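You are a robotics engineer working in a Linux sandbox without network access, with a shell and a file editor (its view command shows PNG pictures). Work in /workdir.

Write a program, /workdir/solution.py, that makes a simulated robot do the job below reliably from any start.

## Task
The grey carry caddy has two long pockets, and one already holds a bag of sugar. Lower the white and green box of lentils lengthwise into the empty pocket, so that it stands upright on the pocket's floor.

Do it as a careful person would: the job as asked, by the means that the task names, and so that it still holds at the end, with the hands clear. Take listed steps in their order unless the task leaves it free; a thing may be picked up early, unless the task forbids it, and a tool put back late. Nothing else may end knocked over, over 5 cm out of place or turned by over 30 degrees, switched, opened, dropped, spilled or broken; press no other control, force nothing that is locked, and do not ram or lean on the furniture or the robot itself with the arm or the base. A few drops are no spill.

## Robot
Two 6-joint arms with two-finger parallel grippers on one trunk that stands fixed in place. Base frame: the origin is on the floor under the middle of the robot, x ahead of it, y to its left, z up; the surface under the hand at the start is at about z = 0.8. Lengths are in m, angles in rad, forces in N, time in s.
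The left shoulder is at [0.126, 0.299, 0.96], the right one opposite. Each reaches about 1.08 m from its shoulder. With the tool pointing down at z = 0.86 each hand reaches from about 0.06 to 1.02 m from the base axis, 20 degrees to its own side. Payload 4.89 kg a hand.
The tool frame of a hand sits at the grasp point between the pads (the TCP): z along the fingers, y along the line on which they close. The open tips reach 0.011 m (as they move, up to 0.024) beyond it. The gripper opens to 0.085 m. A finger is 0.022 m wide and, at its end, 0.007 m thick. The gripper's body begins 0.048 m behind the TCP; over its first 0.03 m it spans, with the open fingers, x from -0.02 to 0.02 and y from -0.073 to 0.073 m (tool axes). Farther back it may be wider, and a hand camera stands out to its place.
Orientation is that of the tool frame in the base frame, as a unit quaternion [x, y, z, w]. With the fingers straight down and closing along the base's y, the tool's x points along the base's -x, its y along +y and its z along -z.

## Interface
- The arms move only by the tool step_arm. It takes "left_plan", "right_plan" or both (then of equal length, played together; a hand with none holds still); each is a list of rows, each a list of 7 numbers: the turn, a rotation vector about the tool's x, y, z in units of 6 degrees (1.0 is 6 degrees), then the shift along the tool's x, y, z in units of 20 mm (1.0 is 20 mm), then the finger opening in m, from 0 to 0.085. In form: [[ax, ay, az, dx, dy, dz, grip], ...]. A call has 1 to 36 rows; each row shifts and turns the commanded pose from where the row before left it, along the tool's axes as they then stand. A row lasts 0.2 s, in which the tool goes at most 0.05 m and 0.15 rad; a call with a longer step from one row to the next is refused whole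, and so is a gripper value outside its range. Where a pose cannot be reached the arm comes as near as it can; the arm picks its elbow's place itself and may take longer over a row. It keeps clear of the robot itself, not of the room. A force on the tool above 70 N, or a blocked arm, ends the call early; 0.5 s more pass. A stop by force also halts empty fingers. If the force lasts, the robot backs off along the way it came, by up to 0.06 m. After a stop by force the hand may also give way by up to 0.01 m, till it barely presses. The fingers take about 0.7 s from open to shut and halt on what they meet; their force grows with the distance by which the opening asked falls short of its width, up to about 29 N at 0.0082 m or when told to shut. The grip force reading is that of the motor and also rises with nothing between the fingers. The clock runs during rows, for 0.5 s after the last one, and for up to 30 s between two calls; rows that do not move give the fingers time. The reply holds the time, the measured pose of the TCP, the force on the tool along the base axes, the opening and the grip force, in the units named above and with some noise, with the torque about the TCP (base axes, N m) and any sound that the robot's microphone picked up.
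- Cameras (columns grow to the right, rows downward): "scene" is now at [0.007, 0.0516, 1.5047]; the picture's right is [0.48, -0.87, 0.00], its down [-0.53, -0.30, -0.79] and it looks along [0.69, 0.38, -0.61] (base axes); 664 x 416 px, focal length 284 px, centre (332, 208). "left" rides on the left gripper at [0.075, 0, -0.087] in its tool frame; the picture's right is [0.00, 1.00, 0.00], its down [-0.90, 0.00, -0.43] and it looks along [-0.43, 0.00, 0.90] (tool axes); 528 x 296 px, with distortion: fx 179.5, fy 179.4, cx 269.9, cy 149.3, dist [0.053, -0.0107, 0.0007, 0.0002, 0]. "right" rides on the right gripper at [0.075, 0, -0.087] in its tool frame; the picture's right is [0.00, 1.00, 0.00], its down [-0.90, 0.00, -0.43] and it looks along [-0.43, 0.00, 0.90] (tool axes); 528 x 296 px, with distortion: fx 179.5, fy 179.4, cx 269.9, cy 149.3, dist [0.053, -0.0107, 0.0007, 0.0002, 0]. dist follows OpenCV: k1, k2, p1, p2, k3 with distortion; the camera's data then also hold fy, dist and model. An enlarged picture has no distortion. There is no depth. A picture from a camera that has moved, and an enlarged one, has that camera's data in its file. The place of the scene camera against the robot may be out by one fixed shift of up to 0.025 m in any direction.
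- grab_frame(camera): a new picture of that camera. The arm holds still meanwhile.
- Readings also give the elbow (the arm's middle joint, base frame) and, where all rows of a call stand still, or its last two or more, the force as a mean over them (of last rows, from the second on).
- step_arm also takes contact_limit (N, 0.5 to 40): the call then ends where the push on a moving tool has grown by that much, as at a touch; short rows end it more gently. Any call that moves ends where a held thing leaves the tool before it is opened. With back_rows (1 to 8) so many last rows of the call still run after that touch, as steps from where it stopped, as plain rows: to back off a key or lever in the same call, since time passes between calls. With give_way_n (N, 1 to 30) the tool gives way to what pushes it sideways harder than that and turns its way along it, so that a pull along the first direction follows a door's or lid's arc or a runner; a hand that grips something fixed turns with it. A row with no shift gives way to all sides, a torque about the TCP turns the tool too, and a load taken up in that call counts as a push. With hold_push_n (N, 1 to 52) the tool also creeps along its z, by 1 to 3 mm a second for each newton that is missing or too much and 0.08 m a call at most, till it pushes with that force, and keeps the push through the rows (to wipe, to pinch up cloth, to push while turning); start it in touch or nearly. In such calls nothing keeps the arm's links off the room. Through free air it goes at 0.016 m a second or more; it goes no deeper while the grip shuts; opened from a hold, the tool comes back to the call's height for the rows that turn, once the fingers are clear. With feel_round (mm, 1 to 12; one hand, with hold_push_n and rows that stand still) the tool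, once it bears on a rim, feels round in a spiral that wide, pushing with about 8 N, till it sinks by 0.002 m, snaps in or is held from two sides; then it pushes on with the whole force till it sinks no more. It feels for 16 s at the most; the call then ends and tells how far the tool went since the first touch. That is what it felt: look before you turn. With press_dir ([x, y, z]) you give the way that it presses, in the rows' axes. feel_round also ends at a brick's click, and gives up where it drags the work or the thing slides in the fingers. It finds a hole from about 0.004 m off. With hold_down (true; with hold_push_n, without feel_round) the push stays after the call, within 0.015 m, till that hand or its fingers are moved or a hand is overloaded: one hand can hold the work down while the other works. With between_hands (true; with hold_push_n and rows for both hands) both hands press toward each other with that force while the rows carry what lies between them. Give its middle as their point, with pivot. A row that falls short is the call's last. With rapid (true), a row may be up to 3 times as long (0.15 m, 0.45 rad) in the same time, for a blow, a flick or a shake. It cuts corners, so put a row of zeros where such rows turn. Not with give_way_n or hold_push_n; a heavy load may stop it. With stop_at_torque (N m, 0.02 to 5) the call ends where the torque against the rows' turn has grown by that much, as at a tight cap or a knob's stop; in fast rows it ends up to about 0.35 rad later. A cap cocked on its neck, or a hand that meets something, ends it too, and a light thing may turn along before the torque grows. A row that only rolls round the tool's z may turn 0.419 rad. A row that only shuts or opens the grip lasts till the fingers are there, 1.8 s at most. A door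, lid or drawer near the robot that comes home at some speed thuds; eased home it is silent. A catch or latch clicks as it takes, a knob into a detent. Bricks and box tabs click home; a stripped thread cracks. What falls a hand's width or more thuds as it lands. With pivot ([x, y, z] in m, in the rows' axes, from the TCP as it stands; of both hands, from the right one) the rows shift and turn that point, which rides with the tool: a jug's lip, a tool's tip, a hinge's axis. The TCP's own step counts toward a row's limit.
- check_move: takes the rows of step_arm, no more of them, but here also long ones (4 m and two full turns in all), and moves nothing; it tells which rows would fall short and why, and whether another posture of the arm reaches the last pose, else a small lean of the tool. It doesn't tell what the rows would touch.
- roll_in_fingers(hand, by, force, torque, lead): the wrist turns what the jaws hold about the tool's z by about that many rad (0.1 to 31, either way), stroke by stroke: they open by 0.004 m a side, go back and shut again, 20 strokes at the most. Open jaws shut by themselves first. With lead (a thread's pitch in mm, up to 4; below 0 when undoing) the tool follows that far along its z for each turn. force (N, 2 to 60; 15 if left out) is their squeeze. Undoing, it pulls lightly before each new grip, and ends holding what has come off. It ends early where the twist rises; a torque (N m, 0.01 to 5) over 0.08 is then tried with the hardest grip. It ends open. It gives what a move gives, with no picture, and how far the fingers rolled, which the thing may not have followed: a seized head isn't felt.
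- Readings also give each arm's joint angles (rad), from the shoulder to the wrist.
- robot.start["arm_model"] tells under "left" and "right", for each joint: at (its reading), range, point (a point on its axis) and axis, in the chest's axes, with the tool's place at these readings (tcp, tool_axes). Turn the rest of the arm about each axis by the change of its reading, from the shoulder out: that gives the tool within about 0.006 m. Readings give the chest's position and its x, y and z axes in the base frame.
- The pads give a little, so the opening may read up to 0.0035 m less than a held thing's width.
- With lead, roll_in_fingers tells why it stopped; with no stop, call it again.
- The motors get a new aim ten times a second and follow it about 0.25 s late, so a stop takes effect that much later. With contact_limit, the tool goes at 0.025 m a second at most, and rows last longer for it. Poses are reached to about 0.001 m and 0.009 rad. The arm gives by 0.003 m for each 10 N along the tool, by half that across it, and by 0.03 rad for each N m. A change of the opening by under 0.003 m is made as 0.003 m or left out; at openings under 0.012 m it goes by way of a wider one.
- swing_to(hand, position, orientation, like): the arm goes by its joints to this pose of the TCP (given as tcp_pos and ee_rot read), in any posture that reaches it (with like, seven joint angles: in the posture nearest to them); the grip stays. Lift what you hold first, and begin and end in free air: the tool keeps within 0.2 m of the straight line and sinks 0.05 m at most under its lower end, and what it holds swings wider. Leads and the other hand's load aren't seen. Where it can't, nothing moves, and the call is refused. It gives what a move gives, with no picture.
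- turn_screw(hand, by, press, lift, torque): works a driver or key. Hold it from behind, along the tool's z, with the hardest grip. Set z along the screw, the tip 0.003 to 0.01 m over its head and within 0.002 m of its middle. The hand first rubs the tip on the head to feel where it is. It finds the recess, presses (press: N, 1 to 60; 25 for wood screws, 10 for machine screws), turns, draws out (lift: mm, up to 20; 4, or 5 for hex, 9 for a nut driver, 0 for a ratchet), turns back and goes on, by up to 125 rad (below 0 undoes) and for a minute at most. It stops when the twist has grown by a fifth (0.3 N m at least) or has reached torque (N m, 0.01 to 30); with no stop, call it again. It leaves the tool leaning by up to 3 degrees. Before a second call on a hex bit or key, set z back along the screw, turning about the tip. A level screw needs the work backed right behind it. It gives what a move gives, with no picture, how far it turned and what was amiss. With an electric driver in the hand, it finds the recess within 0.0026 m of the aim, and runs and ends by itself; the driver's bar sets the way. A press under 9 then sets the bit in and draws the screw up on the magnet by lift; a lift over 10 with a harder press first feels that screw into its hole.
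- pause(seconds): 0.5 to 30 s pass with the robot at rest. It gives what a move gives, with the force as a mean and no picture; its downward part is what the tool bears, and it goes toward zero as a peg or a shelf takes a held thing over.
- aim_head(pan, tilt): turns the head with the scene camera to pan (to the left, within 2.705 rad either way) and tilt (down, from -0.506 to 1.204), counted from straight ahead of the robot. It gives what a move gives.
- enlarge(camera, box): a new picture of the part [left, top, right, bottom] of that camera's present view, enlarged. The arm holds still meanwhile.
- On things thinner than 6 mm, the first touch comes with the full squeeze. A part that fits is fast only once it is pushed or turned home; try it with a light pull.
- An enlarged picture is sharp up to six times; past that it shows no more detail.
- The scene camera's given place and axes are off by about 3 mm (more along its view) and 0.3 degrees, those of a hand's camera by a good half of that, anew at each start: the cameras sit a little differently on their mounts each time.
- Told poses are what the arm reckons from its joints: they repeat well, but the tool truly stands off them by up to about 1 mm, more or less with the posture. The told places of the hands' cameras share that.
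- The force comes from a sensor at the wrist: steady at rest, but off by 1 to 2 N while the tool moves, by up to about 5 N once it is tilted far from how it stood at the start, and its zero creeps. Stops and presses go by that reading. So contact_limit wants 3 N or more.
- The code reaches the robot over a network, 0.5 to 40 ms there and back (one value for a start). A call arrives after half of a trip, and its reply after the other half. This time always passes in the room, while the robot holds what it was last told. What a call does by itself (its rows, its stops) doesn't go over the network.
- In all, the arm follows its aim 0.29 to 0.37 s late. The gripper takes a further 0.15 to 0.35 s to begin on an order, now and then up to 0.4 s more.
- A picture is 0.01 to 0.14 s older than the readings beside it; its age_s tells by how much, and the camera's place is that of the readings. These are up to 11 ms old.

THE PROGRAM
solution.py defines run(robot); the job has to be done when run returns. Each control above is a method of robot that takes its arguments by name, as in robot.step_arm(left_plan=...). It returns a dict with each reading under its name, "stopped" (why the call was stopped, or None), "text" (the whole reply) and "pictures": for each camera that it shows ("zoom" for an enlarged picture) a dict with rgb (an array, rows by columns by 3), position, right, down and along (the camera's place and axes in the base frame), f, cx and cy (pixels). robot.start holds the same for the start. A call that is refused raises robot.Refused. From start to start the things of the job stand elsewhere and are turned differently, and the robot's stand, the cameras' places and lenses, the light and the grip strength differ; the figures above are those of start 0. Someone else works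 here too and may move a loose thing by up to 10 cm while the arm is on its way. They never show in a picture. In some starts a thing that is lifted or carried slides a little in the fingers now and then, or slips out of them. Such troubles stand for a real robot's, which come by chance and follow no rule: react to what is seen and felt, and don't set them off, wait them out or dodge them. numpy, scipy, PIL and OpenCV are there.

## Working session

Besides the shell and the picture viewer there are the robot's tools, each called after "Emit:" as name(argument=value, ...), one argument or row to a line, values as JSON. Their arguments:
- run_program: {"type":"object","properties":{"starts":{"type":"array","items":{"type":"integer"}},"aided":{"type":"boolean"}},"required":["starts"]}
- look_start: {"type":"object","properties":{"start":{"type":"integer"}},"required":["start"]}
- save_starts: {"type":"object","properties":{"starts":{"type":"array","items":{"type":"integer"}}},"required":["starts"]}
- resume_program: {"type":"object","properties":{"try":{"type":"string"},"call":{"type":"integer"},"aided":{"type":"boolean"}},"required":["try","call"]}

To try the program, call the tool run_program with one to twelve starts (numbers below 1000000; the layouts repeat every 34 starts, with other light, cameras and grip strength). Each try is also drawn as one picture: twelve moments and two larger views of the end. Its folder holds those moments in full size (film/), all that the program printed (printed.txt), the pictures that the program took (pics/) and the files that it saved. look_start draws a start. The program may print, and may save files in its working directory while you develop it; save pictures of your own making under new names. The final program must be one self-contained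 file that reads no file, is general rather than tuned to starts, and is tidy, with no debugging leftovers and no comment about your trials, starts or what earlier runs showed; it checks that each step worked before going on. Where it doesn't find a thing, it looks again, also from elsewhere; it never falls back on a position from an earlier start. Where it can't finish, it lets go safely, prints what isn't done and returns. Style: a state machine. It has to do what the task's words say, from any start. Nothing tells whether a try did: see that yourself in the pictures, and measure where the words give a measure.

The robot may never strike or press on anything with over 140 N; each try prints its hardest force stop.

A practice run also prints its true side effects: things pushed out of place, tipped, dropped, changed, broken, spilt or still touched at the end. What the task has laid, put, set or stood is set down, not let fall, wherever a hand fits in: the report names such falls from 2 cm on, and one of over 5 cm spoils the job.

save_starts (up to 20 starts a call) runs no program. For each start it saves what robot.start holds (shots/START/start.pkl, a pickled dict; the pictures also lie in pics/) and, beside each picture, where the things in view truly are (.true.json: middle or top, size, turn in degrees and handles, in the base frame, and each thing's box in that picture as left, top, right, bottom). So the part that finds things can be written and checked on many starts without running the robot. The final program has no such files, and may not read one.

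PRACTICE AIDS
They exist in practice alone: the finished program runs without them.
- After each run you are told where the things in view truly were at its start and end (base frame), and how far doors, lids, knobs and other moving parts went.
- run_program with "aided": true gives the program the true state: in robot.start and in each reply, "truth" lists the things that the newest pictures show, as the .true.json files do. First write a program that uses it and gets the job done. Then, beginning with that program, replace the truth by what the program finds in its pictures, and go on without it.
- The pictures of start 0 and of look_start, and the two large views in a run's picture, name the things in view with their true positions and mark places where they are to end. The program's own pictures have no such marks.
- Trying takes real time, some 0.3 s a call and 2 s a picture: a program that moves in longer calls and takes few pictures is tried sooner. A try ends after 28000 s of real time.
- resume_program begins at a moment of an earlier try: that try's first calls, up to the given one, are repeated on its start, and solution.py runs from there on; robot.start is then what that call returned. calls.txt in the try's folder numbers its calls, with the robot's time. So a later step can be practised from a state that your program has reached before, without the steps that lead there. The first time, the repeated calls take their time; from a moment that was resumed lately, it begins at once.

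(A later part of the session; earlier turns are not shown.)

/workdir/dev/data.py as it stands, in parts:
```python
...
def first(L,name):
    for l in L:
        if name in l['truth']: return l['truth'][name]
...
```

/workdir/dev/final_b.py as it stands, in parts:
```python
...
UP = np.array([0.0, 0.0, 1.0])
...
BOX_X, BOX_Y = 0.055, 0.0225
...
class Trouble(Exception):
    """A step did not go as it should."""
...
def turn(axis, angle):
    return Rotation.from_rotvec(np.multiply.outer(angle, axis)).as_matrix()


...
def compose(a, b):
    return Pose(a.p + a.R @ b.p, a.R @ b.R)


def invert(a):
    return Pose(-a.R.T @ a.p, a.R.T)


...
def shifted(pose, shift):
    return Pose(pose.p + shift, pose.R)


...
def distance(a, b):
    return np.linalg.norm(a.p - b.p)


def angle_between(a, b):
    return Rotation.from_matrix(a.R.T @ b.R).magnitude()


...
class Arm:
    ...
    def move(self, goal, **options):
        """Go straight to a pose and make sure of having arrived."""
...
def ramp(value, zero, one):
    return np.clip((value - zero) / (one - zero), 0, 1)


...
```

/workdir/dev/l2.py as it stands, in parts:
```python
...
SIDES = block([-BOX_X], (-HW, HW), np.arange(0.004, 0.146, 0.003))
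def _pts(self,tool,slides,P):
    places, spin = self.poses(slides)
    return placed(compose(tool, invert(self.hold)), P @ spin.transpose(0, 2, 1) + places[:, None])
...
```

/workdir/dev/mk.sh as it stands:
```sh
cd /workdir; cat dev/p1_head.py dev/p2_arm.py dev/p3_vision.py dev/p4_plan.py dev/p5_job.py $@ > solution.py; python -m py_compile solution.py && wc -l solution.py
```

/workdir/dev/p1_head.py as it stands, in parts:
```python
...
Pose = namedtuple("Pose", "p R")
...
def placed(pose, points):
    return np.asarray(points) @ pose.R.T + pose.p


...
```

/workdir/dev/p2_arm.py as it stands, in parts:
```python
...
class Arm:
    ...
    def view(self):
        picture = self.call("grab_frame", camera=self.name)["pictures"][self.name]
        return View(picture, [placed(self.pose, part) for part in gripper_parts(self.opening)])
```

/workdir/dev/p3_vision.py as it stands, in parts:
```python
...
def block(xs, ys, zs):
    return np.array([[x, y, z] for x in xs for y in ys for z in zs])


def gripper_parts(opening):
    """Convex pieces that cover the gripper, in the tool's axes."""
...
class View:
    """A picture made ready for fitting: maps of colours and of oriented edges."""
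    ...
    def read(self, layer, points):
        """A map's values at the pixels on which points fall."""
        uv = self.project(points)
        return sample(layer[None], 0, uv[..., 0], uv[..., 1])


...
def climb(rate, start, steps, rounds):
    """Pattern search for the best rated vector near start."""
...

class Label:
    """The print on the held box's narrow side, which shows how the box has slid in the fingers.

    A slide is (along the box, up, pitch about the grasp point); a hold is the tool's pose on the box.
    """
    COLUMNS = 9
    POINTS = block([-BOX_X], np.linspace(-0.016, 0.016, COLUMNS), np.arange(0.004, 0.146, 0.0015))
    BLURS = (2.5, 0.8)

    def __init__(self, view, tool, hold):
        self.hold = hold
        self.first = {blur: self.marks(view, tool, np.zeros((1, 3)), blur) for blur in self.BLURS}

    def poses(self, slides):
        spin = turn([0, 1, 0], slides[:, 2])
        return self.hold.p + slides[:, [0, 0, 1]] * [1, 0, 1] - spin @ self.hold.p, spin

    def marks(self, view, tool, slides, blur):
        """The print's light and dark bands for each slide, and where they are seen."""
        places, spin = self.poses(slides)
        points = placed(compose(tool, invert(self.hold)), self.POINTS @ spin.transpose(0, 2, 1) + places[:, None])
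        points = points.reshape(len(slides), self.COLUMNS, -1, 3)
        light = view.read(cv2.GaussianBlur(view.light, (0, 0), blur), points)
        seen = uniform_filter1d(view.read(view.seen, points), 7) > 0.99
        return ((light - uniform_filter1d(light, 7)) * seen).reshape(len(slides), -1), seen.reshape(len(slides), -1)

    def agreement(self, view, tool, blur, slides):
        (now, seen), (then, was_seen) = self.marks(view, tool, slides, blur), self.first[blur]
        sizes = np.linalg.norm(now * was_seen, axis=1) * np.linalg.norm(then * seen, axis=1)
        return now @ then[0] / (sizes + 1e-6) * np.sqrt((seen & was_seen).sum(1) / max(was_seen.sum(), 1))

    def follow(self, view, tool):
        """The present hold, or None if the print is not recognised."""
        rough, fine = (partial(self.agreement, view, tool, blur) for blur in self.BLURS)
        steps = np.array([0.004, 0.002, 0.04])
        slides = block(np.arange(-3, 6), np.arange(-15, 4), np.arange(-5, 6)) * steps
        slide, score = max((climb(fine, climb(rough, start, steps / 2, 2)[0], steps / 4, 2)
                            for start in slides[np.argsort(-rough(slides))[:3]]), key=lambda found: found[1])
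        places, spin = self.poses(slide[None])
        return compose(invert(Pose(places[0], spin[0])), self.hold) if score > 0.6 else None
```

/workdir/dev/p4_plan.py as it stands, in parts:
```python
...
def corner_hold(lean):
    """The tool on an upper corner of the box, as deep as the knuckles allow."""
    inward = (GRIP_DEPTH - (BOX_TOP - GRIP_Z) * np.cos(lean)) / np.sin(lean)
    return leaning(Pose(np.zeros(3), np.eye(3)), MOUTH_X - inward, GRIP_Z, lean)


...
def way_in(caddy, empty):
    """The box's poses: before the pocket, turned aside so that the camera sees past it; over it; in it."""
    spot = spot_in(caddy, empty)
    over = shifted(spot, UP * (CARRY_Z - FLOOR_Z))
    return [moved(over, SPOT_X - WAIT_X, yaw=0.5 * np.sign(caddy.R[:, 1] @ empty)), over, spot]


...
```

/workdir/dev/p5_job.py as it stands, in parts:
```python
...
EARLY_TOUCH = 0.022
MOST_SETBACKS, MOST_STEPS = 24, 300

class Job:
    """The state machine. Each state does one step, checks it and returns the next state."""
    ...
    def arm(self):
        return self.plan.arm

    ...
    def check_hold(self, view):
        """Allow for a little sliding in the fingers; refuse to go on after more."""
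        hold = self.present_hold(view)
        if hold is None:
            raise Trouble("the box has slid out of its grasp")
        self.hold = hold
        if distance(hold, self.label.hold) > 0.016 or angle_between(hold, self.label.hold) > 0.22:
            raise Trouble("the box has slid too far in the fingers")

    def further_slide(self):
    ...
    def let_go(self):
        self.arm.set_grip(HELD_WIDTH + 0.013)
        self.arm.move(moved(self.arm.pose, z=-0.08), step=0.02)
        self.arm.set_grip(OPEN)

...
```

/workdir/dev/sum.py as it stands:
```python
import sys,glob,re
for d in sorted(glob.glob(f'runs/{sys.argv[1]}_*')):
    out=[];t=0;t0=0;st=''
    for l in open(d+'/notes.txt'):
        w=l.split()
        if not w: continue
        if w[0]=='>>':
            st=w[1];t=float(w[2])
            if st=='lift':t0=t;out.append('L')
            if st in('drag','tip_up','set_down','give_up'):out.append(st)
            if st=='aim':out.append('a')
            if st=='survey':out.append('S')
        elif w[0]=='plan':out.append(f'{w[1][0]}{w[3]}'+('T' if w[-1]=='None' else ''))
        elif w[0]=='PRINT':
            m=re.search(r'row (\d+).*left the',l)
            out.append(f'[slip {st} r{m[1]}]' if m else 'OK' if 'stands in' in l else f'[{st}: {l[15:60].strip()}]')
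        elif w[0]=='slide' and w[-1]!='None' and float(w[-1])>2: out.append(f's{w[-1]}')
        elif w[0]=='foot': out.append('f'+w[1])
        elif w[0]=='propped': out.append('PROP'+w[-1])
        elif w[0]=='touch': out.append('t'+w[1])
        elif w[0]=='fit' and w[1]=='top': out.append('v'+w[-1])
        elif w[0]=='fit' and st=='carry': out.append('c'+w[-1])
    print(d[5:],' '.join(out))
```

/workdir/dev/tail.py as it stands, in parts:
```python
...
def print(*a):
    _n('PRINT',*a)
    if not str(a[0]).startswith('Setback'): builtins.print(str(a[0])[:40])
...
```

View /workdir/pics/a.png

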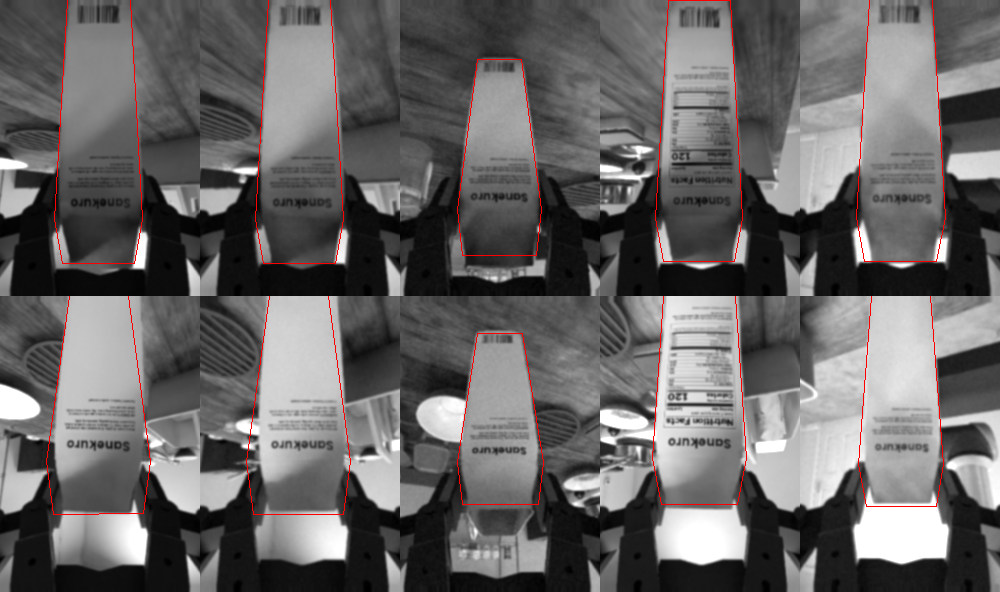

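```bash
cd /workdir; export OMP_NUM_THREADS=1; cat > dev/t22.py <<'E'
import sys,pickle,glob
exec(''.join(open(f'dev/{p}').read() for p in ('p1_head.py','p2_arm.py','p3_vision.py','p4_plan.py')))
exec(open('dev/l2.py').read())
def V(l):
    tcp=Pose(*l['tcp']);return View(l['pic'],[placed(tcp,p) for p in gripper_parts(l['opening'])])
for r in ('037_start183',):
    L=pickle.load(open(f'runs/{r}/log.pkl','rb'))
    i=[k for k,l in enumerate(L) if l['tag']=='lift'][0]
    l=L[i-1];tcp=Pose(*l['tcp']);lean=np.arccos(-tcp.R[2,2]);hold=corner_hold(lean)
    lab=Label(V(l),tcp,hold);l=L[i];tool=Pose(*l['tcp']);view=V(l)
    for pitch in np.arange(-7,8)*0.04:
        S=block(np.arange(-0.04,0.03,0.001),np.arange(-0.05,0.0,0.0005),[pitch])
        a=lab.agreement(view,tool,0.8,S);p=_pts(lab,tool,S,SIDES);e=view.read(view.edges[1][0],p).sum(1)/(view.read(view.seen,p).sum(1)+1)
        k=(a+.3*e).argmax();fr=(lab.marks(view,tool,S[k:k+1],0.8)[1]&lab.first[0.8][1]).sum()/lab.first[0.8][1].sum()
        print(round(np.degrees(pitch),1),(S[k,:2]*1e3).round(1),'a',a[k].round(2),'e',e[k].round(2),'frac',fr.round(2),'rough',lab.agreement(view,tool,2.5,S[k:k+1]).round(2),'max e',e.max().round(2))
E
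python dev/t22.py
```

```text
-16.0 [-28.  -17.5] a 0.8 e 0.0 frac 0.94 rough [0.89] max e 0.05
-13.8 [-25. -19.] a 0.84 e 0.01 frac 0.88 rough [0.9] max e 0.08
-11.5 [-23. -20.] a 0.82 e 0.0 frac 0.83 rough [0.87] max e 0.1
-9.2 [-19. -22.] a 0.79 e 0.05 frac 0.8 rough [0.85] max e 0.11
-6.9 [-16.  -23.5] a 0.78 e 0.07 frac 0.78 rough [0.84] max e 0.1
-4.6 [-13. -25.] a 0.75 e 0.09 frac 0.75 rough [0.82] max e 0.1
-2.3 [-12. -26.] a 0.74 e 0.07 frac 0.72 rough [0.8] max e 0.08
0.0 [-10. -27.] a 0.73 e 0.06 frac 0.69 rough [0.79] max e 0.06
2.3 [ -9. -28.] a 0.72 e 0.03 frac 0.66 rough [0.77] max e 0.06
4.6 [ -9.  -28.5] a 0.71 e 0.02 frac 0.63 rough [0.76] max e 0.07
6.9 [ -7. -30.] a 0.71 e -0.0 frac 0.62 rough [0.75] max e 0.08
9.2 [ -7.  -30.5] a 0.69 e 0.01 frac 0.6 rough [0.74] max e 0.11
11.5 [ -7. -31.] a 0.68 e 0.03 frac 0.58 rough [0.72] max e 0.12
13.8 [ -6. -32.] a 0.67 e 0.03 frac 0.56 rough [0.71] max e 0.13
16.0 [ -5. -33.] a 0.67 e 0.02 frac 0.55 rough [0.7] max e 0.12
```

```bash
cd /workdir; export OMP_NUM_THREADS=1; python - <<'E'
import sys; sys.path.insert(0,'dev'); from sub import sub
s=open('dev/p3_vision.py').read()
a=s.index('class Label:')
s=s[:a]+'''class Label:
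    """The held box's narrow side, whose print and long edges show how the box has slid in the fingers.

    A slide is (along the box, up, pitch about the grasp point); a hold is the tool's pose on the box.
    """
    COLUMNS = 9
    PRINT = block([-BOX_X], np.linspace(-0.016, 0.016, COLUMNS), np.arange(0.004, 0.146, 0.0015))
    EDGES = block([-BOX_X], (-BOX_Y, BOX_Y), np.arange(0.004, 0.146, 0.003))
    BLURS = (2.5, 0.8)

    def __init__(self, view, tool, hold):
        self.hold = hold
        self.first = [self.marks(view, tool, level, np.zeros((1, 3))) for level in (0, 1)]

    def poses(self, slides):
        spin = turn([0, 1, 0], slides[:, 2])
        return self.hold.p + slides[:, [0, 0, 1]] * [1, 0, 1] - spin @ self.hold.p, spin

    def slid(self, points, tool, slides):
        """Where points of the box are after each slide."""
        places, spin = self.poses(slides)
        return placed(compose(tool, invert(self.hold)), points @ spin.transpose(0, 2, 1) + places[:, None])

    def marks(self, view, tool, level, slides):
        """The print's light and dark bands for each slide, and where they are seen."""
        points = self.slid(self.PRINT, tool, slides).reshape(len(slides), self.COLUMNS, -1, 3)
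        light = view.read(cv2.GaussianBlur(view.light, (0, 0), self.BLURS[level]), points)
        seen = uniform_filter1d(view.read(view.seen, points), 7) > 0.99
        return ((light - uniform_filter1d(light, 7)) * seen).reshape(len(slides), -1), seen.reshape(len(slides), -1)

    def agreement(self, view, tool, level, slides):
        (now, seen), (then, was_seen) = self.marks(view, tool, level, slides), self.first[level]
        sizes = np.linalg.norm(now * was_seen, axis=1) * np.linalg.norm(then * seen, axis=1)
        return now @ then[0] / (sizes + 1e-6) * np.sqrt((seen & was_seen).sum(1) / max(was_seen.sum(), 1))

    def rating(self, view, tool, level, slides):
        points = self.slid(self.EDGES, tool, slides)
        edges = view.read(view.edges[level][0], points).sum(1) / (view.read(view.seen, points).sum(1) + 1)
        return self.agreement(view, tool, level, slides) + 0.3 * edges

    def follow(self, view, tool):
        """The present hold, or None if the print is not recognised."""
        rough, fine = (partial(self.rating, view, tool, level) for level in (0, 1))
        steps = np.array([0.004, 0.002, 0.04])
        slides = block(np.arange(-3, 6), np.arange(-15, 4), np.arange(-5, 6)) * steps
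        slide, _ = max((climb(fine, climb(rough, start, steps / 2, 2)[0], steps / 4, 2)
                        for start in slides[np.argsort(-rough(slides))[:3]]), key=lambda found: found[1])
        if self.agreement(view, tool, 1, slide[None])[0] < 0.6:
            return None
        places, spin = self.poses(slide[None])
        return compose(invert(Pose(places[0], spin[0])), self.hold)
'''
open('dev/p3_vision.py','w').write(s)
sub('dev/p5_job.py',('''        if hold is None:
            raise Trouble("the box has slid out of its grasp")
        self.hold = hold
        if distance(hold, self.label.hold) > 0.016 or angle_between(hold, self.label.hold) > 0.22:
            raise Trouble("the box has slid too far in the fingers")
''','''        if hold is None or distance(hold, self.label.hold) > 0.016 or angle_between(hold, self.label.hold) > 0.22:
            raise Trouble("the box has slid too far in the fingers")
        self.hold = hold
'''))
E
python dev/t19.py; python dev/t21.py; sh dev/mk.sh dev/tail.py
```

```text
024_start6 lower true 5 est 4.5 centre err [-0.5 -0.6]
025_start20 carry true 5 est 3.5 centre err [ 0.2 -1.1]
025_start20 lower true 4 est 3.7 centre err [-0.3 -0.1]
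035_start151 carry true 2 est 2.7 centre err [2.2 1.8]
035_start154 carry true 5 est 2.8 centre err [-2.9 -2.5]
035_start154 lower true 3 est 1.6 centre err [-1.5 -1. ]
035_start157 lift true 3 est 2.6 centre err [ 0.7 -0.3]
101 rms tilt 0.59 rms c [0.92 0.67]
037_start183 [29.3  0.  12. ] tilt -14.0
037_start187 [22.8  0.  17.1] tilt -11.4
037_start184 [ 7.3  0.  24.2] tilt 1.5
037_start194 [13.4  0.  27.8] tilt 1.1
036_start198 [ 3.3  0.  23.6] tilt -3.9
1272 solution.py
```

```bash
cd /workdir; export OMP_NUM_THREADS=1; cat > dev/l4.py <<'E'
import os
PR=float(os.environ.get('PR',0));FR=float(os.environ.get('FR',0.5))
def _ag(self, view, tool, level, slides):
    (now, seen), (then, was_seen) = self.marks(view, tool, level, slides), self.first[level]
    sizes = np.linalg.norm(now * was_seen, axis=1) * np.linalg.norm(then * seen, axis=1)
    return now @ then[0] / (sizes + 1e-6) * ramp((seen & was_seen).sum(1) / max(was_seen.sum(), 1),0,FR)
Label.agreement=_ag
_r=Label.rating
Label.rating=lambda s,v,t,l,sl:_r(s,v,t,l,sl)-PR*sl[:,2]**2
E
(for pr in 0 0.5 1.5; do echo PR $pr; PR=$pr python dev/t19.py dev/l4.py | tail -1; done) > /tmp/a0.txt &
(for pr in 0 0.5 1.5; do echo PR $pr; PR=$pr python dev/t21.py dev/l4.py; done) > /tmp/a1.txt; wait; cat /tmp/a0.txt /tmp/a1.txt
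```

```text
PR 0
101 rms tilt 0.85 rms c [1.02 0.87]
PR 0.5
101 rms tilt 0.56 rms c [0.89 0.6 ]
PR 1.5
101 rms tilt 0.52 rms c [0.88 0.57]
PR 0
037_start183 [14.7  0.  24.5] tilt -2.9
037_start187 [10.   0.  27.4] tilt 2.1
037_start184 [ 7.3  0.  24.2] tilt 1.5
037_start194 [12.7  0.  28.1] tilt 1.6
036_start198 [-1.7  0.  25.8] tilt -0.2
PR 0.5
037_start183 [14.7  0.  24.5] tilt -2.9
037_start187 [11.9  0.  26.3] tilt 0.4
037_start184 [ 7.3  0.  24.2] tilt 1.5
037_start194 [12.7  0.  28.1] tilt 1.6
036_start198 [-1.7  0.  25.8] tilt -0.2
PR 1.5
037_start183 [10.   0.  27.5] tilt 1.2
037_start187 [11.9  0.  26.3] tilt 0.4
037_start184 [15.3  0.  18.3] tilt -1.1
037_start194 [13.4  0.  27.8] tilt 1.1
036_start198 [-1.7  0.  25.8] tilt -0.2
```

```bash
cd /workdir; export OMP_NUM_THREADS=1; python - <<'E'
import sys; sys.path.insert(0,'dev'); from sub import sub
sub('dev/p3_vision.py',
("* np.sqrt((seen & was_seen).sum(1) / max(was_seen.sum(), 1))","* ramp((seen & was_seen).sum(1) / (was_seen.sum() + 1), 0, 0.5)"),
('''    def rating(self, view, tool, level, slides):
''','''    def rating(self, view, tool, level, slides):
        """How well print and edges agree with each slide. Where they leave it open, the least pitch wins."""
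'''),
("+ 0.3 * edges\n\n    def follow","+ 0.3 * edges - slides[:, 2] ** 2\n\n    def follow"))
E
python dev/t19.py; python dev/t21.py; sh dev/mk.sh dev/tail.py
```

```text
024_start6 lower true 5 est 5.6 centre err [-0.4  0.5]
025_start20 carry true 5 est 4.1 centre err [ 0.2 -0.5]
025_start20 lower true 4 est 3.1 centre err [-0.3 -0.7]
035_start154 carry true 5 est 5.9 centre err [1.6 0.5]
035_start154 lower true 3 est 1.6 centre err [-1.5 -1. ]
035_start157 lift true 3 est 2.9 centre err [ 0.9 -0.1]
101 rms tilt 0.54 rms c [0.88 0.58]
037_start183 [10.   0.  27.5] tilt 1.2
037_start187 [11.9  0.  26.3] tilt 0.4
037_start184 [15.3  0.  18.3] tilt -1.1
037_start194 [12.7  0.  28.1] tilt 1.6
036_start198 [-1.7  0.  25.8] tilt -0.2
1273 solution.py
```

Emit:
run_program(
  starts=[197,199,202,205,207,208,209,210,213,216,217,221],
)

```text
start 197: the program ran to its end; ended at 140 s after 70 calls; force stops 0; side effects: none; picture: runs/038_start197/film.png
truly, at the start (base frame, m): lentils box middle [0.555, -0.134, 0.885], turned -111.0 degrees; caddy top [0.918, 0.143, 0.804], turned -135.0 degrees; cereal bowl middle [0.608, -0.424, 0.834], turned -135.0 degrees; trivet middle [0.796, -0.244, 0.809], turned -135.0 degrees; bag of sugar middle [0.835, 0.225, 0.873], turned -135.0 degrees; tumbler middle [0.47, -0.491, 0.846], turned -135.0 degrees; carry caddy middle [0.877, 0.184, 0.905], turned -135.0 degrees; sponge middle [0.827, -0.092, 0.816]; kitchen timer dial middle [0.559, -0.587, 0.848], turned to 0.0 degrees (shut 0.0, open 355.0)
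truly, at the end (base frame, m): lentils box middle [0.864, 0.073, 0.889], turned -135.0 degrees; sponge middle [0.827, -0.092, 0.816]
truly, parts that move: kitchen timer dial turns from 0 (shut) to 355 (open) degrees: 0 at the start, 0 to 0 on the way, 0 at the end; cutlery drawer slides from 0 (shut) to 330 (open) mm: 0 at the start, 0 to 0 on the way, 0 at the end; small plate knob turns from 0 (shut) to -250 (open) degrees: -0 at the start, -0 to -0 on the way, -0 at the end
The box of lentils stands in the pocket.

start 199: the program ran to its end; ended at 63 s after 33 calls; force stops 0; side effects: none; picture: runs/038_start199/film.png
truly, at the start (base frame, m): lentils box middle [0.682, -0.102, 0.885], turned -133.0 degrees; cereal bowl middle [0.679, -0.424, 0.834], turned -135.0 degrees; tumbler middle [0.541, -0.491, 0.846], turned -135.0 degrees; trivet middle [0.866, -0.244, 0.809], turned -135.0 degrees; cutlery drawer middle [0.75, -0.114, 0.685], slid to 0.0 (shut 0.0, open 0.33); bag of sugar middle [0.906, 0.225, 0.873], turned -135.0 degrees; sponge middle [0.898, -0.092, 0.816]
truly, at the end (base frame, m): lentils box middle [0.933, 0.074, 0.889], turned -134.0 degrees; sponge middle [0.898, -0.092, 0.816]
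truly, parts that move: cutlery drawer slides from 0 (shut) to 330 (open) mm: 0 at the start, 0 to 0 on the way, 0 at the end; kitchen timer dial turns from 0 (shut) to 355 (open) degrees: 0 at the start, 0 to 0 on the way, 0 at the end; small plate knob turns from 0 (shut) to -250 (open) degrees: -0 at the start, -0 to -0 on the way, -0 at the end
The box of lentils stands in the pocket.

start 202: the program ran to its end; ended at 70 s after 33 calls; force stops 0; side effects: none; picture: runs/038_start202/film.png
truly, at the start (base frame, m): lentils box middle [0.446, -0.224, 0.885], turned -128.0 degrees; cereal bowl middle [0.608, -0.424, 0.834], turned -135.0 degrees; lid middle [0.728, -0.587, 0.859], turned -45.0 degrees; food box middle [0.728, -0.587, 0.83], turned -45.0 degrees; kitchen timer dial middle [0.559, -0.587, 0.848], turned to 0.0 degrees (shut 0.0, open 355.0); trivet middle [0.795, -0.244, 0.809], turned -135.0 degrees; tumbler middle [0.47, -0.491, 0.846], turned -135.0 degrees; kitchen timer middle [0.559, -0.587, 0.817], turned -135.0 degrees; bag of sugar middle [0.835, 0.225, 0.873], turned -135.0 degrees; pasta bowl middle [0.94, -0.431, 0.822], turned -135.0 degrees; serving spoon middle [0.841, -0.552, 0.811], turned -45.0 degrees; carry caddy middle [0.877, 0.184, 0.905], turned -135.0 degrees; spoon rest middle [0.697, -0.718, 0.814], turned -45.0 degrees; sponge middle [0.827, -0.092, 0.816]
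truly, at the end (base frame, m): lentils box middle [0.863, 0.076, 0.889], turned 46.0 degrees; sponge middle [0.827, -0.092, 0.816]
truly, parts that move: kitchen timer dial turns from 0 (shut) to 355 (open) degrees: 0 at the start, 0 to 0 on the way, 0 at the end; cutlery drawer slides from 0 (shut) to 330 (open) mm: 0 at the start, 0 to 0 on the way, 0 at the end; small plate knob turns from 0 (shut) to -250 (open) degrees: -0 at the start, -0 to -0 on the way, -0 at the end
The box of lentils stands in the pocket.

start 205: the program ran to its end; ended at 63 s after 33 calls; force stops 0; side effects: none; picture: runs/038_start205/film.png
truly, at the start (base frame, m): lentils box middle [0.578, -0.189, 0.885], turned 36.0 degrees; cereal bowl middle [0.643, -0.46, 0.834], turned -135.0 degrees; trivet middle [0.831, -0.279, 0.809], turned -135.0 degrees; lid middle [0.764, -0.622, 0.859], turned -45.0 degrees; tumbler middle [0.506, -0.527, 0.846], turned -135.0 degrees; bag of sugar middle [0.871, 0.19, 0.873], turned -135.0 degrees; kitchen timer dial middle [0.594, -0.622, 0.848], turned to 0.0 degrees (shut 0.0, open 355.0); food box middle [0.764, -0.622, 0.83], turned -45.0 degrees; kitchen timer middle [0.594, -0.622, 0.817], turned -135.0 degrees; pasta bowl middle [0.976, -0.467, 0.822], turned -135.0 degrees; carry caddy middle [0.912, 0.148, 0.905], turned -135.0 degrees; sponge middle [0.863, -0.127, 0.816]; serving spoon middle [0.877, -0.587, 0.811], turned -45.0 degrees; cutlery drawer middle [0.715, -0.149, 0.685], slid to 0.0 (shut 0.0, open 0.33); spoon rest middle [0.732, -0.753, 0.814], turned -45.0 degrees
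truly, at the end (base frame, m): lentils box middle [0.902, 0.036, 0.889], turned 45.0 degrees; sponge middle [0.863, -0.127, 0.816]
truly, parts that move: kitchen timer dial turns from 0 (shut) to 355 (open) degrees: 0 at the start, 0 to 0 on the way, 0 at the end; cutlery drawer slides from 0 (shut) to 330 (open) mm: 0 at the start, 0 to 0 on the way, 0 at the end; small plate knob turns from 0 (shut) to -250 (open) degrees: -0 at the start, -0 to -0 on the way, -0 at the end
The box of lentils stands in the pocket.

start 207: the program ran to its end; ended at 613 s after 352 calls; force stops 0; side effects: none; picture: runs/038_start207/film.png
truly, at the start (base frame, m): lentils box middle [0.485, -0.247, 0.885], turned -138.0 degrees; cereal bowl middle [0.644, -0.459, 0.834], turned -135.0 degrees; trivet middle [0.831, -0.279, 0.809], turned -135.0 degrees; tumbler middle [0.506, -0.527, 0.846], turned -135.0 degrees; sponge middle [0.863, -0.127, 0.816]; bag of sugar middle [0.871, 0.19, 0.873], turned -135.0 degrees; kitchen timer dial middle [0.594, -0.622, 0.848], turned to 0.0 degrees (shut 0.0, open 355.0); lid middle [0.764, -0.622, 0.859], turned -45.0 degrees; kitchen timer middle [0.594, -0.622, 0.817], turned -135.0 degrees; food box middle [0.764, -0.622, 0.83], turned -45.0 degrees; cutlery drawer middle [0.715, -0.149, 0.685], slid to 0.0 (shut 0.0, open 0.33); carry caddy middle [0.912, 0.149, 0.905], turned -135.0 degrees; pasta bowl middle [0.976, -0.467, 0.822], turned -135.0 degrees
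truly, at the end (base frame, m): lentils box middle [0.903, 0.036, 0.889], turned -136.0 degrees; sponge middle [0.863, -0.127, 0.816]
truly, parts that move: kitchen timer dial turns from 0 (shut) to 355 (open) degrees: 0 at the start, 0 to 0 on the way, 0 at the end; cutlery drawer slides from 0 (shut) to 330 (open) mm: 0 at the start, 0 to 0 on the way, 0 at the end; small plate knob turns from 0 (shut) to -250 (open) degrees: -0 at the start, -0 to -0 on the way, -0 at the end
The box of lentils stands in the pocket.

start 208: the program ran to its end; ended at 71 s after 34 calls; force stops 0; side effects: none; picture: runs/038_start208/film.png
truly, at the start (base frame, m): lentils box middle [0.561, -0.17, 0.885], turned -164.0 degrees; cereal bowl middle [0.643, -0.46, 0.834], turned -135.0 degrees; tumbler middle [0.506, -0.527, 0.846], turned -135.0 degrees; bag of sugar middle [0.871, 0.19, 0.873], turned -135.0 degrees; trivet middle [0.831, -0.279, 0.809], turned -135.0 degrees; cutlery drawer middle [0.715, -0.149, 0.685], slid to 0.0 (shut 0.0, open 0.33); sponge middle [0.863, -0.127, 0.816]; carry caddy middle [0.912, 0.148, 0.905], turned -135.0 degrees
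truly, at the end (base frame, m): lentils box middle [0.901, 0.037, 0.889], turned -135.0 degrees; caddy top [0.954, 0.107, 0.804], turned -135.0 degrees; sponge middle [0.863, -0.127, 0.816]
truly, parts that move: cutlery drawer slides from 0 (shut) to 330 (open) mm: 0 at the start, 0 to 0 on the way, 0 at the end; kitchen timer dial turns from 0 (shut) to 355 (open) degrees: 0 at the start, 0 to 0 on the way, 0 at the end; small plate knob turns from 0 (shut) to -250 (open) degrees: -0 at the start, -0 to -0 on the way, -0 at the end
The box of lentils stands in the pocket.

start 209: the program ran to its end; ended at 137 s after 74 calls; force stops 0; side effects: none; picture: runs/038_start209/film.png
truly, at the start (base frame, m): lentils box middle [0.46, -0.212, 0.885], turned 102.0 degrees; cereal bowl middle [0.608, -0.495, 0.834], turned -135.0 degrees; trivet middle [0.796, -0.315, 0.809], turned -135.0 degrees; tumbler middle [0.47, -0.562, 0.846], turned -135.0 degrees; bag of sugar middle [0.835, 0.155, 0.873], turned -135.0 degrees; kitchen timer dial middle [0.559, -0.658, 0.848], turned to 0.0 degrees (shut 0.0, open 355.0); sponge middle [0.827, -0.162, 0.816]; kitchen timer middle [0.559, -0.658, 0.817], turned -135.0 degrees; lid middle [0.728, -0.657, 0.859], turned -45.0 degrees; cutlery drawer middle [0.679, -0.184, 0.685], slid to 0.0 (shut 0.0, open 0.33); carry caddy middle [0.877, 0.113, 0.905], turned -135.0 degrees; food box middle [0.728, -0.657, 0.83], turned -45.0 degrees
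truly, at the end (base frame, m): lentils box middle [0.865, -0.002, 0.889], turned 45.0 degrees; sponge middle [0.827, -0.162, 0.816]
truly, parts that move: kitchen timer dial turns from 0 (shut) to 355 (open) degrees: 0 at the start, 0 to 0 on the way, 0 at the end; cutlery drawer slides from 0 (shut) to 330 (open) mm: 0 at the start, 0 to 0 on the way, 0 at the end; small plate knob turns from 0 (shut) to -250 (open) degrees: -0 at the start, -0 to -0 on the way, -0 at the end
The box of lentils stands in the pocket.

start 210: the program ran to its end; ended at 151 s after 82 calls; force stops 0; side effects: none; picture: runs/038_start210/film.png
truly, at the start (base frame, m): lentils box middle [0.587, -0.068, 0.885], turned -115.0 degrees; cereal bowl middle [0.679, -0.424, 0.834], turned -135.0 degrees; trivet middle [0.866, -0.244, 0.809], turned -135.0 degrees; tumbler middle [0.541, -0.491, 0.846], turned -135.0 degrees; bag of sugar middle [0.906, 0.225, 0.873], turned -135.0 degrees; sponge middle [0.898, -0.092, 0.816]; carry caddy middle [0.947, 0.184, 0.905], turned -135.0 degrees
truly, at the end (base frame, m): lentils box middle [0.935, 0.071, 0.889], turned -135.0 degrees; sponge middle [0.898, -0.092, 0.816]
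truly, parts that move: cutlery drawer slides from 0 (shut) to 330 (open) mm: 0 at the start, 0 to 0 on the way, 0 at the end; kitchen timer dial turns from 0 (shut) to 355 (open) degrees: 0 at the start, 0 to 0 on the way, 0 at the end; small plate knob turns from 0 (shut) to -250 (open) degrees: -0 at the start, -0 to -0 on the way, -0 at the end
The box of lentils stands in the pocket.

start 213: the program ran to its end; ended at 188 s after 86 calls; force stops 0; side effects: none; picture: runs/038_start213/film.png
truly, at the start (base frame, m): lentils box middle [0.52, -0.265, 0.885], turned 91.0 degrees; caddy top [0.954, 0.107, 0.804], turned -135.0 degrees; cereal bowl middle [0.644, -0.459, 0.834], turned -135.0 degrees; tumbler middle [0.506, -0.527, 0.846], turned -135.0 degrees; trivet middle [0.831, -0.279, 0.809], turned -135.0 degrees; bag of sugar middle [0.871, 0.19, 0.873], turned -135.0 degrees; kitchen timer dial middle [0.594, -0.622, 0.848], turned to 0.0 degrees (shut 0.0, open 355.0); kitchen timer middle [0.594, -0.622, 0.817], turned -135.0 degrees; carry caddy middle [0.912, 0.149, 0.905], turned -135.0 degrees
truly, at the end (base frame, m): lentils box middle [0.899, 0.038, 0.889], turned 45.0 degrees; sponge middle [0.863, -0.127, 0.816]
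truly, parts that move: kitchen timer dial turns from 0 (shut) to 355 (open) degrees: 0 at the start, 0 to 0 on the way, 0 at the end; cutlery drawer slides from 0 (shut) to 330 (open) mm: 0 at the start, 0 to 0 on the way, 0 at the end; small plate knob turns from 0 (shut) to -250 (open) degrees: -0 at the start, -0 to -0 on the way, -0 at the end
The box of lentils stands in the pocket.

start 216: the program ran to its end; ended at 62 s after 33 calls; force stops 0; side effects: none; picture: runs/038_start216/film.png
truly, at the start (base frame, m): lentils box middle [0.711, 0.047, 0.885], turned -1.0 degrees; cereal bowl middle [0.643, -0.389, 0.834], turned -135.0 degrees; trivet middle [0.831, -0.209, 0.809], turned -135.0 degrees; tumbler middle [0.506, -0.456, 0.846], turned -135.0 degrees; bag of sugar middle [0.871, 0.261, 0.873], turned -135.0 degrees; sponge middle [0.863, -0.057, 0.816]
truly, at the end (base frame, m): lentils box middle [0.902, 0.107, 0.889], turned 45.0 degrees; sponge middle [0.863, -0.057, 0.816]
truly, parts that move: cutlery drawer slides from 0 (shut) to 330 (open) mm: 0 at the start, 0 to 0 on the way, 0 at the end; small plate knob turns from 0 (shut) to -250 (open) degrees: -0 at the start, -0 to -0 on the way, -0 at the end
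The box of lentils stands in the pocket.

start 217: the program ran to its end; ended at 64 s after 33 calls; force stops 0; side effects: none; picture: runs/038_start217/film.png
truly, at the start (base frame, m): lentils box middle [0.572, -0.155, 0.885], turned 6.0 degrees; caddy top [0.918, 0.143, 0.804], turned -135.0 degrees; bag of sugar middle [0.835, 0.225, 0.873], turned -135.0 degrees; carry caddy middle [0.877, 0.184, 0.905], turned -135.0 degrees; cereal bowl middle [0.608, -0.424, 0.834], turned -135.0 degrees; trivet middle [0.796, -0.244, 0.809], turned -135.0 degrees; sponge middle [0.827, -0.092, 0.816]; tumbler middle [0.47, -0.491, 0.846], turned -135.0 degrees; kitchen timer dial middle [0.559, -0.587, 0.848], turned to 0.0 degrees (shut 0.0, open 355.0); lid middle [0.728, -0.587, 0.859], turned -45.0 degrees; cutlery drawer middle [0.679, -0.113, 0.685], slid to 0.0 (shut 0.0, open 0.33)
truly, at the end (base frame, m): lentils box middle [0.861, 0.071, 0.889], turned 44.0 degrees; sponge middle [0.827, -0.092, 0.816]
truly, parts that move: kitchen timer dial turns from 0 (shut) to 355 (open) degrees: 0 at the start, 0 to 0 on the way, 0 at the end; cutlery drawer slides from 0 (shut) to 330 (open) mm: 0 at the start, 0 to 0 on the way, 0 at the end; small plate knob turns from 0 (shut) to -250 (open) degrees: -0 at the start, -0 to -0 on the way, -0 at the end
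The box of lentils stands in the pocket.

start 221: the program ran to its end; ended at 62 s after 32 calls; force stops 0; side effects: none; picture: runs/038_start221/film.png
truly, at the start (base frame, m): lentils box middle [0.663, -0.224, 0.885], turned 12.0 degrees; cereal bowl middle [0.643, -0.46, 0.834], turned -135.0 degrees; tumbler middle [0.506, -0.527, 0.846], turned -135.0 degrees; bag of sugar middle [0.871, 0.19, 0.873], turned -135.0 degrees; trivet middle [0.831, -0.279, 0.809], turned -135.0 degrees; carry caddy middle [0.912, 0.148, 0.905], turned -135.0 degrees
truly, at the end (base frame, m): lentils box middle [0.903, 0.036, 0.889], turned 44.0 degrees; sponge middle [0.863, -0.127, 0.816]
truly, parts that move: cutlery drawer slides from 0 (shut) to 330 (open) mm: 0 at the start, 0 to 0 on the way, 0 at the end; kitchen timer dial turns from 0 (shut) to 355 (open) degrees: 0 at the start, 0 to 0 on the way, 0 at the end; small plate knob turns from 0 (shut) to -250 (open) degrees: -0 at the start, -0 to -0 on the way, -0 at the end
The box of lentils stands in the pocket.
```

```bash
cd /workdir; python dev/sum.py 038
```

```text
038_start197 S r50 a L [slip lift r6] S r50 a L [slip lift r5] S r50 a L c0.39 t0.7 v0.35 OK
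038_start199 S r50 a L c0.42 t-0.3 v0.36 OK
038_start202 S l50 a L c0.39 t0.6 v0.42 OK
038_start205 S r50 a L c0.39 t-0.2 v0.34 OK
038_start207 S r50 a L [lift: the box has slid too far in the fingers.] set_down t26.9 r50 a r50 a L [lift: the box has slid too far in the fingers.] set_down t20.4 r50 a a L [slip lift r7] S r50 a a L [slip carry r9] S r50 a a L [slip lift r7] S r50 a a L [slip lift r5] S r50 a a L [slip carry r5] S r50 a a L [slip carry r5] S r50 a a L [lift: the box has slid too far in the fingers.] set_down t26.9 r50 a a L [lift: the box has slid too far in the fingers.] set_down t51.8 r50 a a L [lift: the box has slid too far in the fingers.] set_down t25.9 r50 a a L [slip carry r6] S r50 a L [lift: the box has slid too far in the fingers.] set_down t16.5 r50 a L c0.39 t1.0 v0.32 OK
038_start208 S r50 a L c0.39 t0.1 v0.33 OK
038_start209 S r50 a L s3.7 [lift: the box has slid too far in the fingers.] set_down t27.0 r50 a L [slip lift r5] S r50 a L c0.38 s5.4 t2.1 v0.36 OK
038_start210 S r50 a L [lift: the box has slid too far in the fingers.] set_down t25.5 r50 a L [lift: the box has slid too far in the fingers.] set_down t22.2 r50 a L s4.9 c0.38 s4.3 [lower: the box slipped from the fingers.] S r50 v0.33 OK
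038_start213 S r50 a L [slip carry r6] S r90T a PROP7 drag S r40T a tip_up S r50 a L c0.4 t0.3 v0.29 OK
038_start216 S l50 a L s5.4 c0.4 s4.9 t2.3 v0.49 OK
038_start217 S l50 a L c0.4 t0.4 v0.43 OK
038_start221 S r50 a L c0.4 t0.1 v0.31 OK
```

```bash
cd /workdir; grep -E "stopped.*left the|slide|>> lift|plan" runs/038_start207/notes.txt | sed -e 's/the held thing left.* z /LEFT z /' -e 's/ rest .*//' | cut -c1-110; echo; tail -16 runs/038_start210/notes.txt | cut -c1-230; ls runs/038_start207; sed -n 14,22p runs/038_start207/calls.txt | cut -c1-200
```

```text
   plan right lean 50 (0.4903,-0.2518,0.8000,-139.7)
>> lift 35.9 right op 0.0473
   slide [11.8  0.  26.1] 0.6
   plan right lean 50 (0.5425,-0.2521,0.8000,43.5)
   plan right lean 50 (0.5530,-0.2396,0.8000,45.4)
>> lift 79.7 right op 0.0473
   slide [ 5.7  0.  19.3] 0.9
   plan right lean 50 (0.5519,-0.2404,0.8000,45.9)
>> lift 123.2 right op 0.0473
   stopped stopped in row 7 (right hand): LEFT z 1.064 op 0.0275
PRINT Setback: stopped in row 7 (right hand): the held thing left the tool; the commanded pose is now the meas
   plan right lean 50 (0.5323,-0.2658,0.8000,47.8)
>> lift 163.8 right op 0.0473
   slide [ 0.5  0.  -0.3] 0.0
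   stopped stopped in row 9 (right hand): LEFT z 1.098 op 0.0171
PRINT Setback: stopped in row 9 (right hand): the held thing left the tool; the commanded pose is now the meas
   plan right lean 50 (0.6637,-0.1742,0.8000,26.4)
>> lift 207.4 right op 0.0473
   stopped stopped in row 7 (right hand): LEFT z 1.061 op 0.0136
PRINT Setback: stopped in row 7 (right hand): the held thing left the tool; the commanded pose is now the meas
   plan right lean 50 (0.6649,-0.1721,0.8000,27.8)
>> lift 249.0 right op 0.0473
   stopped stopped in row 5 (right hand): LEFT z 1.027 op 0.0
PRINT Setback: stopped in row 5 (right hand): the held thing left the tool; the commanded pose is now the meas
   plan right lean 50 (0.6478,-0.1757,0.8000,35.5)
>> lift 291.1 right op 0.0473
   slide [ 1.   0.  -0.5] 0.3
   stopped stopped in row 5 (right hand): LEFT z 1.098 op 0.0244
PRINT Setback: stopped in row 5 (right hand): the held thing left the tool; the commanded pose is now the meas
   plan right lean 50 (0.6898,-0.1507,0.8000,26.4)
>> lift 335.7 right op 0.0473
   slide [ 0.5  0.  -0.3] 0.3
   stopped stopped in row 5 (right hand): LEFT z 1.098 op 0.0209
PRINT Setback: stopped in row 5 (right hand): the held thing left the tool; the commanded pose is now the meas
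   plan right lean 50 (0.7135,-0.1311,0.8000,26.2)
>> lift 380.7 right op 0.0473
   slide [ 9.   0.  28.3] 2.0
   plan right lean 50 (0.7094,-0.1262,0.8000,29.0)
>> lift 424.0 right op 0.0473
   plan right lean 50 (0.6990,-0.1316,0.8000,30.0)
>> lift 466.7 right op 0.0476
   slide [ 0.4  0.  25.8] 0.3
   plan right lean 50 (0.6872,-0.1340,0.8000,31.4)
>> lift 509.3 right op 0.0473
   slide [-0.5  0.   0.5] 0.3
   stopped stopped in row 6 (right hand): LEFT z 1.1 op 0.0191
PRINT Setback: stopped in row 6 (right hand): the held thing left the tool; the commanded pose is now the meas
   plan right lean 50 (0.7421,-0.0975,0.8000,22.0)
>> lift 546.0 right op 0.0473
   slide [ 3.5  0.  15.7] 0.0
   plan right lean 50 (0.7397,-0.0940,0.8000,25.2)
>> lift 584.5 right op 0.0473
   slide [-0.5  0.   0.2] 0.3
   slide [0. 0. 0.] 0.0
   slide [ 0.5  0.  -0.3] 0.0

   fit caddy U (0.9474,0.1799,0.8000,44.8) 0.38
>> lower 120.2 right op 0.0471
   slide [-1.3  0.   3.9] 4.3
   stopped stopped in row 3 (right hand): the held thing left the tool; the commanded pose is now the measured one z 1.072 op 0.0152
PRINT Setback: the box slipped from the fingers.
>> clear_hands 129.6 right op 0.0
>> survey 133.2 right op 0.0851
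   fit box U (1.0197,-0.0860,0.8000,23.0) 0.09
   fit box B (0.6933,-0.4902,0.8000,-110.6) 0.25
   fit box S (0.9862,-0.0654,0.8000,-225.0) 0.16
>> choose 140.6 right op 0.0851
   plan right lean 50 (0.6181,-0.1996,0.8000,60.0) rest (0.6181,-0.1996,0.8000,60.0) caddy (0.9474,0.1799,0.8000,44.8)
>> verify 140.6 right op 0.0851
   fit caddy U (0.9475,0.1822,0.8000,44.8) 0.55
   fit top U (0.9377,0.0703,0.8040,45.0) 0.33
PRINT The box of lentils stands in the pocket.
calls.txt
film
film.png
log.pkl
notes.txt
pics
printed.txt
solution.py
14 33.4 s step_arm
15 35.9 s step_arm
16 35.9 s grab_frame
17 38.8 s step_arm
18 40.5 s step_arm
19 42.9 s step_arm
20 42.9 s grab_frame
21 44.5 s pause
22 45.8 s step_arm
```

```bash
cd /workdir; cat > dev/x9.py <<'E'

def _early(self):
    _, over, spot = way_in(self.plan.caddy, self.empty)
    self.arm.move(compose(over, self.hold), step=0.02)
    self.arm.move(compose(shifted(spot, UP*0.11), self.hold), step=0.02)
    self.let_go()
    return self.verify
Job.lower=_early
E
sh dev/mk.sh dev/tail.py dev/x9.py
```

```text
1281 solution.py
```

Emit:
run_program(
  starts=[217],
  aided=true,
)

```text
start 217: the program ran to its end; ended at 52 s after 30 calls; force stops 0; side effects: lentil box was dropped, not set down; picture: runs/039_start217/film.png
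truly, at the start (base frame, m): lentils box middle [0.572, -0.155, 0.885], turned 6.0 degrees; caddy top [0.918, 0.143, 0.804], turned -135.0 degrees; bag of sugar middle [0.835, 0.225, 0.873], turned -135.0 degrees; carry caddy middle [0.877, 0.184, 0.905], turned -135.0 degrees; cereal bowl middle [0.608, -0.424, 0.834], turned -135.0 degrees; trivet middle [0.796, -0.244, 0.809], turned -135.0 degrees; sponge middle [0.827, -0.092, 0.816]; tumbler middle [0.47, -0.491, 0.846], turned -135.0 degrees; kitchen timer dial middle [0.559, -0.587, 0.848], turned to 0.0 degrees (shut 0.0, open 355.0); lid middle [0.728, -0.587, 0.859], turned -45.0 degrees; cutlery drawer middle [0.679, -0.113, 0.685], slid to 0.0 (shut 0.0, open 0.33)
truly, at the end (base frame, m): lentils box middle [0.859, 0.064, 0.889], turned 42.0 degrees; caddy top [0.918, 0.143, 0.804], turned -135.0 degrees; sponge middle [0.827, -0.092, 0.816]
truly, parts that move: kitchen timer dial turns from 0 (shut) to 355 (open) degrees: 0 at the start, 0 to 0 on the way, 0 at the end; cutlery drawer slides from 0 (shut) to 330 (open) mm: 0 at the start, 0 to 0 on the way, 0 at the end; small plate knob turns from 0 (shut) to -250 (open) degrees: -0 at the start, -0 to -0 on the way, -0 at the end
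The box of lentils stands in the pocket.
```

```bash
cd /workdir; python - <<'E'
import sys; sys.path.insert(0,'dev'); from sub import sub
sub('dev/p5_job.py',("MOST_SETBACKS, MOST_STEPS = 24, 300","MOST_SETBACKS, MOST_STEPS = 40, 500"))
E
sh dev/mk.sh; cp solution.py dev/final_c.py; python -m pyflakes solution.py 2>&1 | head; awk 'length>120{print FILENAME": "FNR}' solution.py; grep -nE "open\(|pickle|truth|print\(" solution.py; grep -n "#" solution.py | cut -c1-150; diff dev/final_b.py solution.py | grep -c '^[<>]'
```

```text
1220 solution.py
python3.13: No module named pyflakes
1044:        print("The box of lentils stands in the pocket.")
1109:        print(f"Setback: {trouble}.")
1199:        print("Not done: the box of lentils is not standing in the caddy's empty pocket.")
1205:                print(f"Could not clear up: {trouble}.")
20:# The box, from the middle of its foot: x along its width, y across, z up.
25:# The caddy, from the middle of its foot: x along the pockets, y across, z up.
32:# The hand.
50:# ---------------------------------------------------------------- geometry
120:# -------------------------------------------------------------------- arms
273:# ------------------------------------------------------------------ vision
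500:# A stance is a way to rest on a level surface: the thing's pose over the middle
501:# of its footprint, and the turn after which it looks the same again.
672:# ---------------------------------------------------------------- planning
679:# A plan takes the box to the pocket, or only turns, tips or drags it to make that possible.
680:# box: its pose, with x the way the hand leans. hold: the tool's pose on it. look: where the
681:# hand views it from. rest: where it may be left on the table. caddy: with x away from the hand.
855:# ----------------------------------------------------------------- the job
857:# Where the hands survey the table from: ahead, aside and their lean.
859:# How much sooner than reckoned a box that hangs askew in the fingers may meet the floor.
884:    # Looking and planning.
955:    # Taking the box.
1004:    # Putting it into the pocket.
1047:    # Detours.
1105:    # Parts of several states.
77
```

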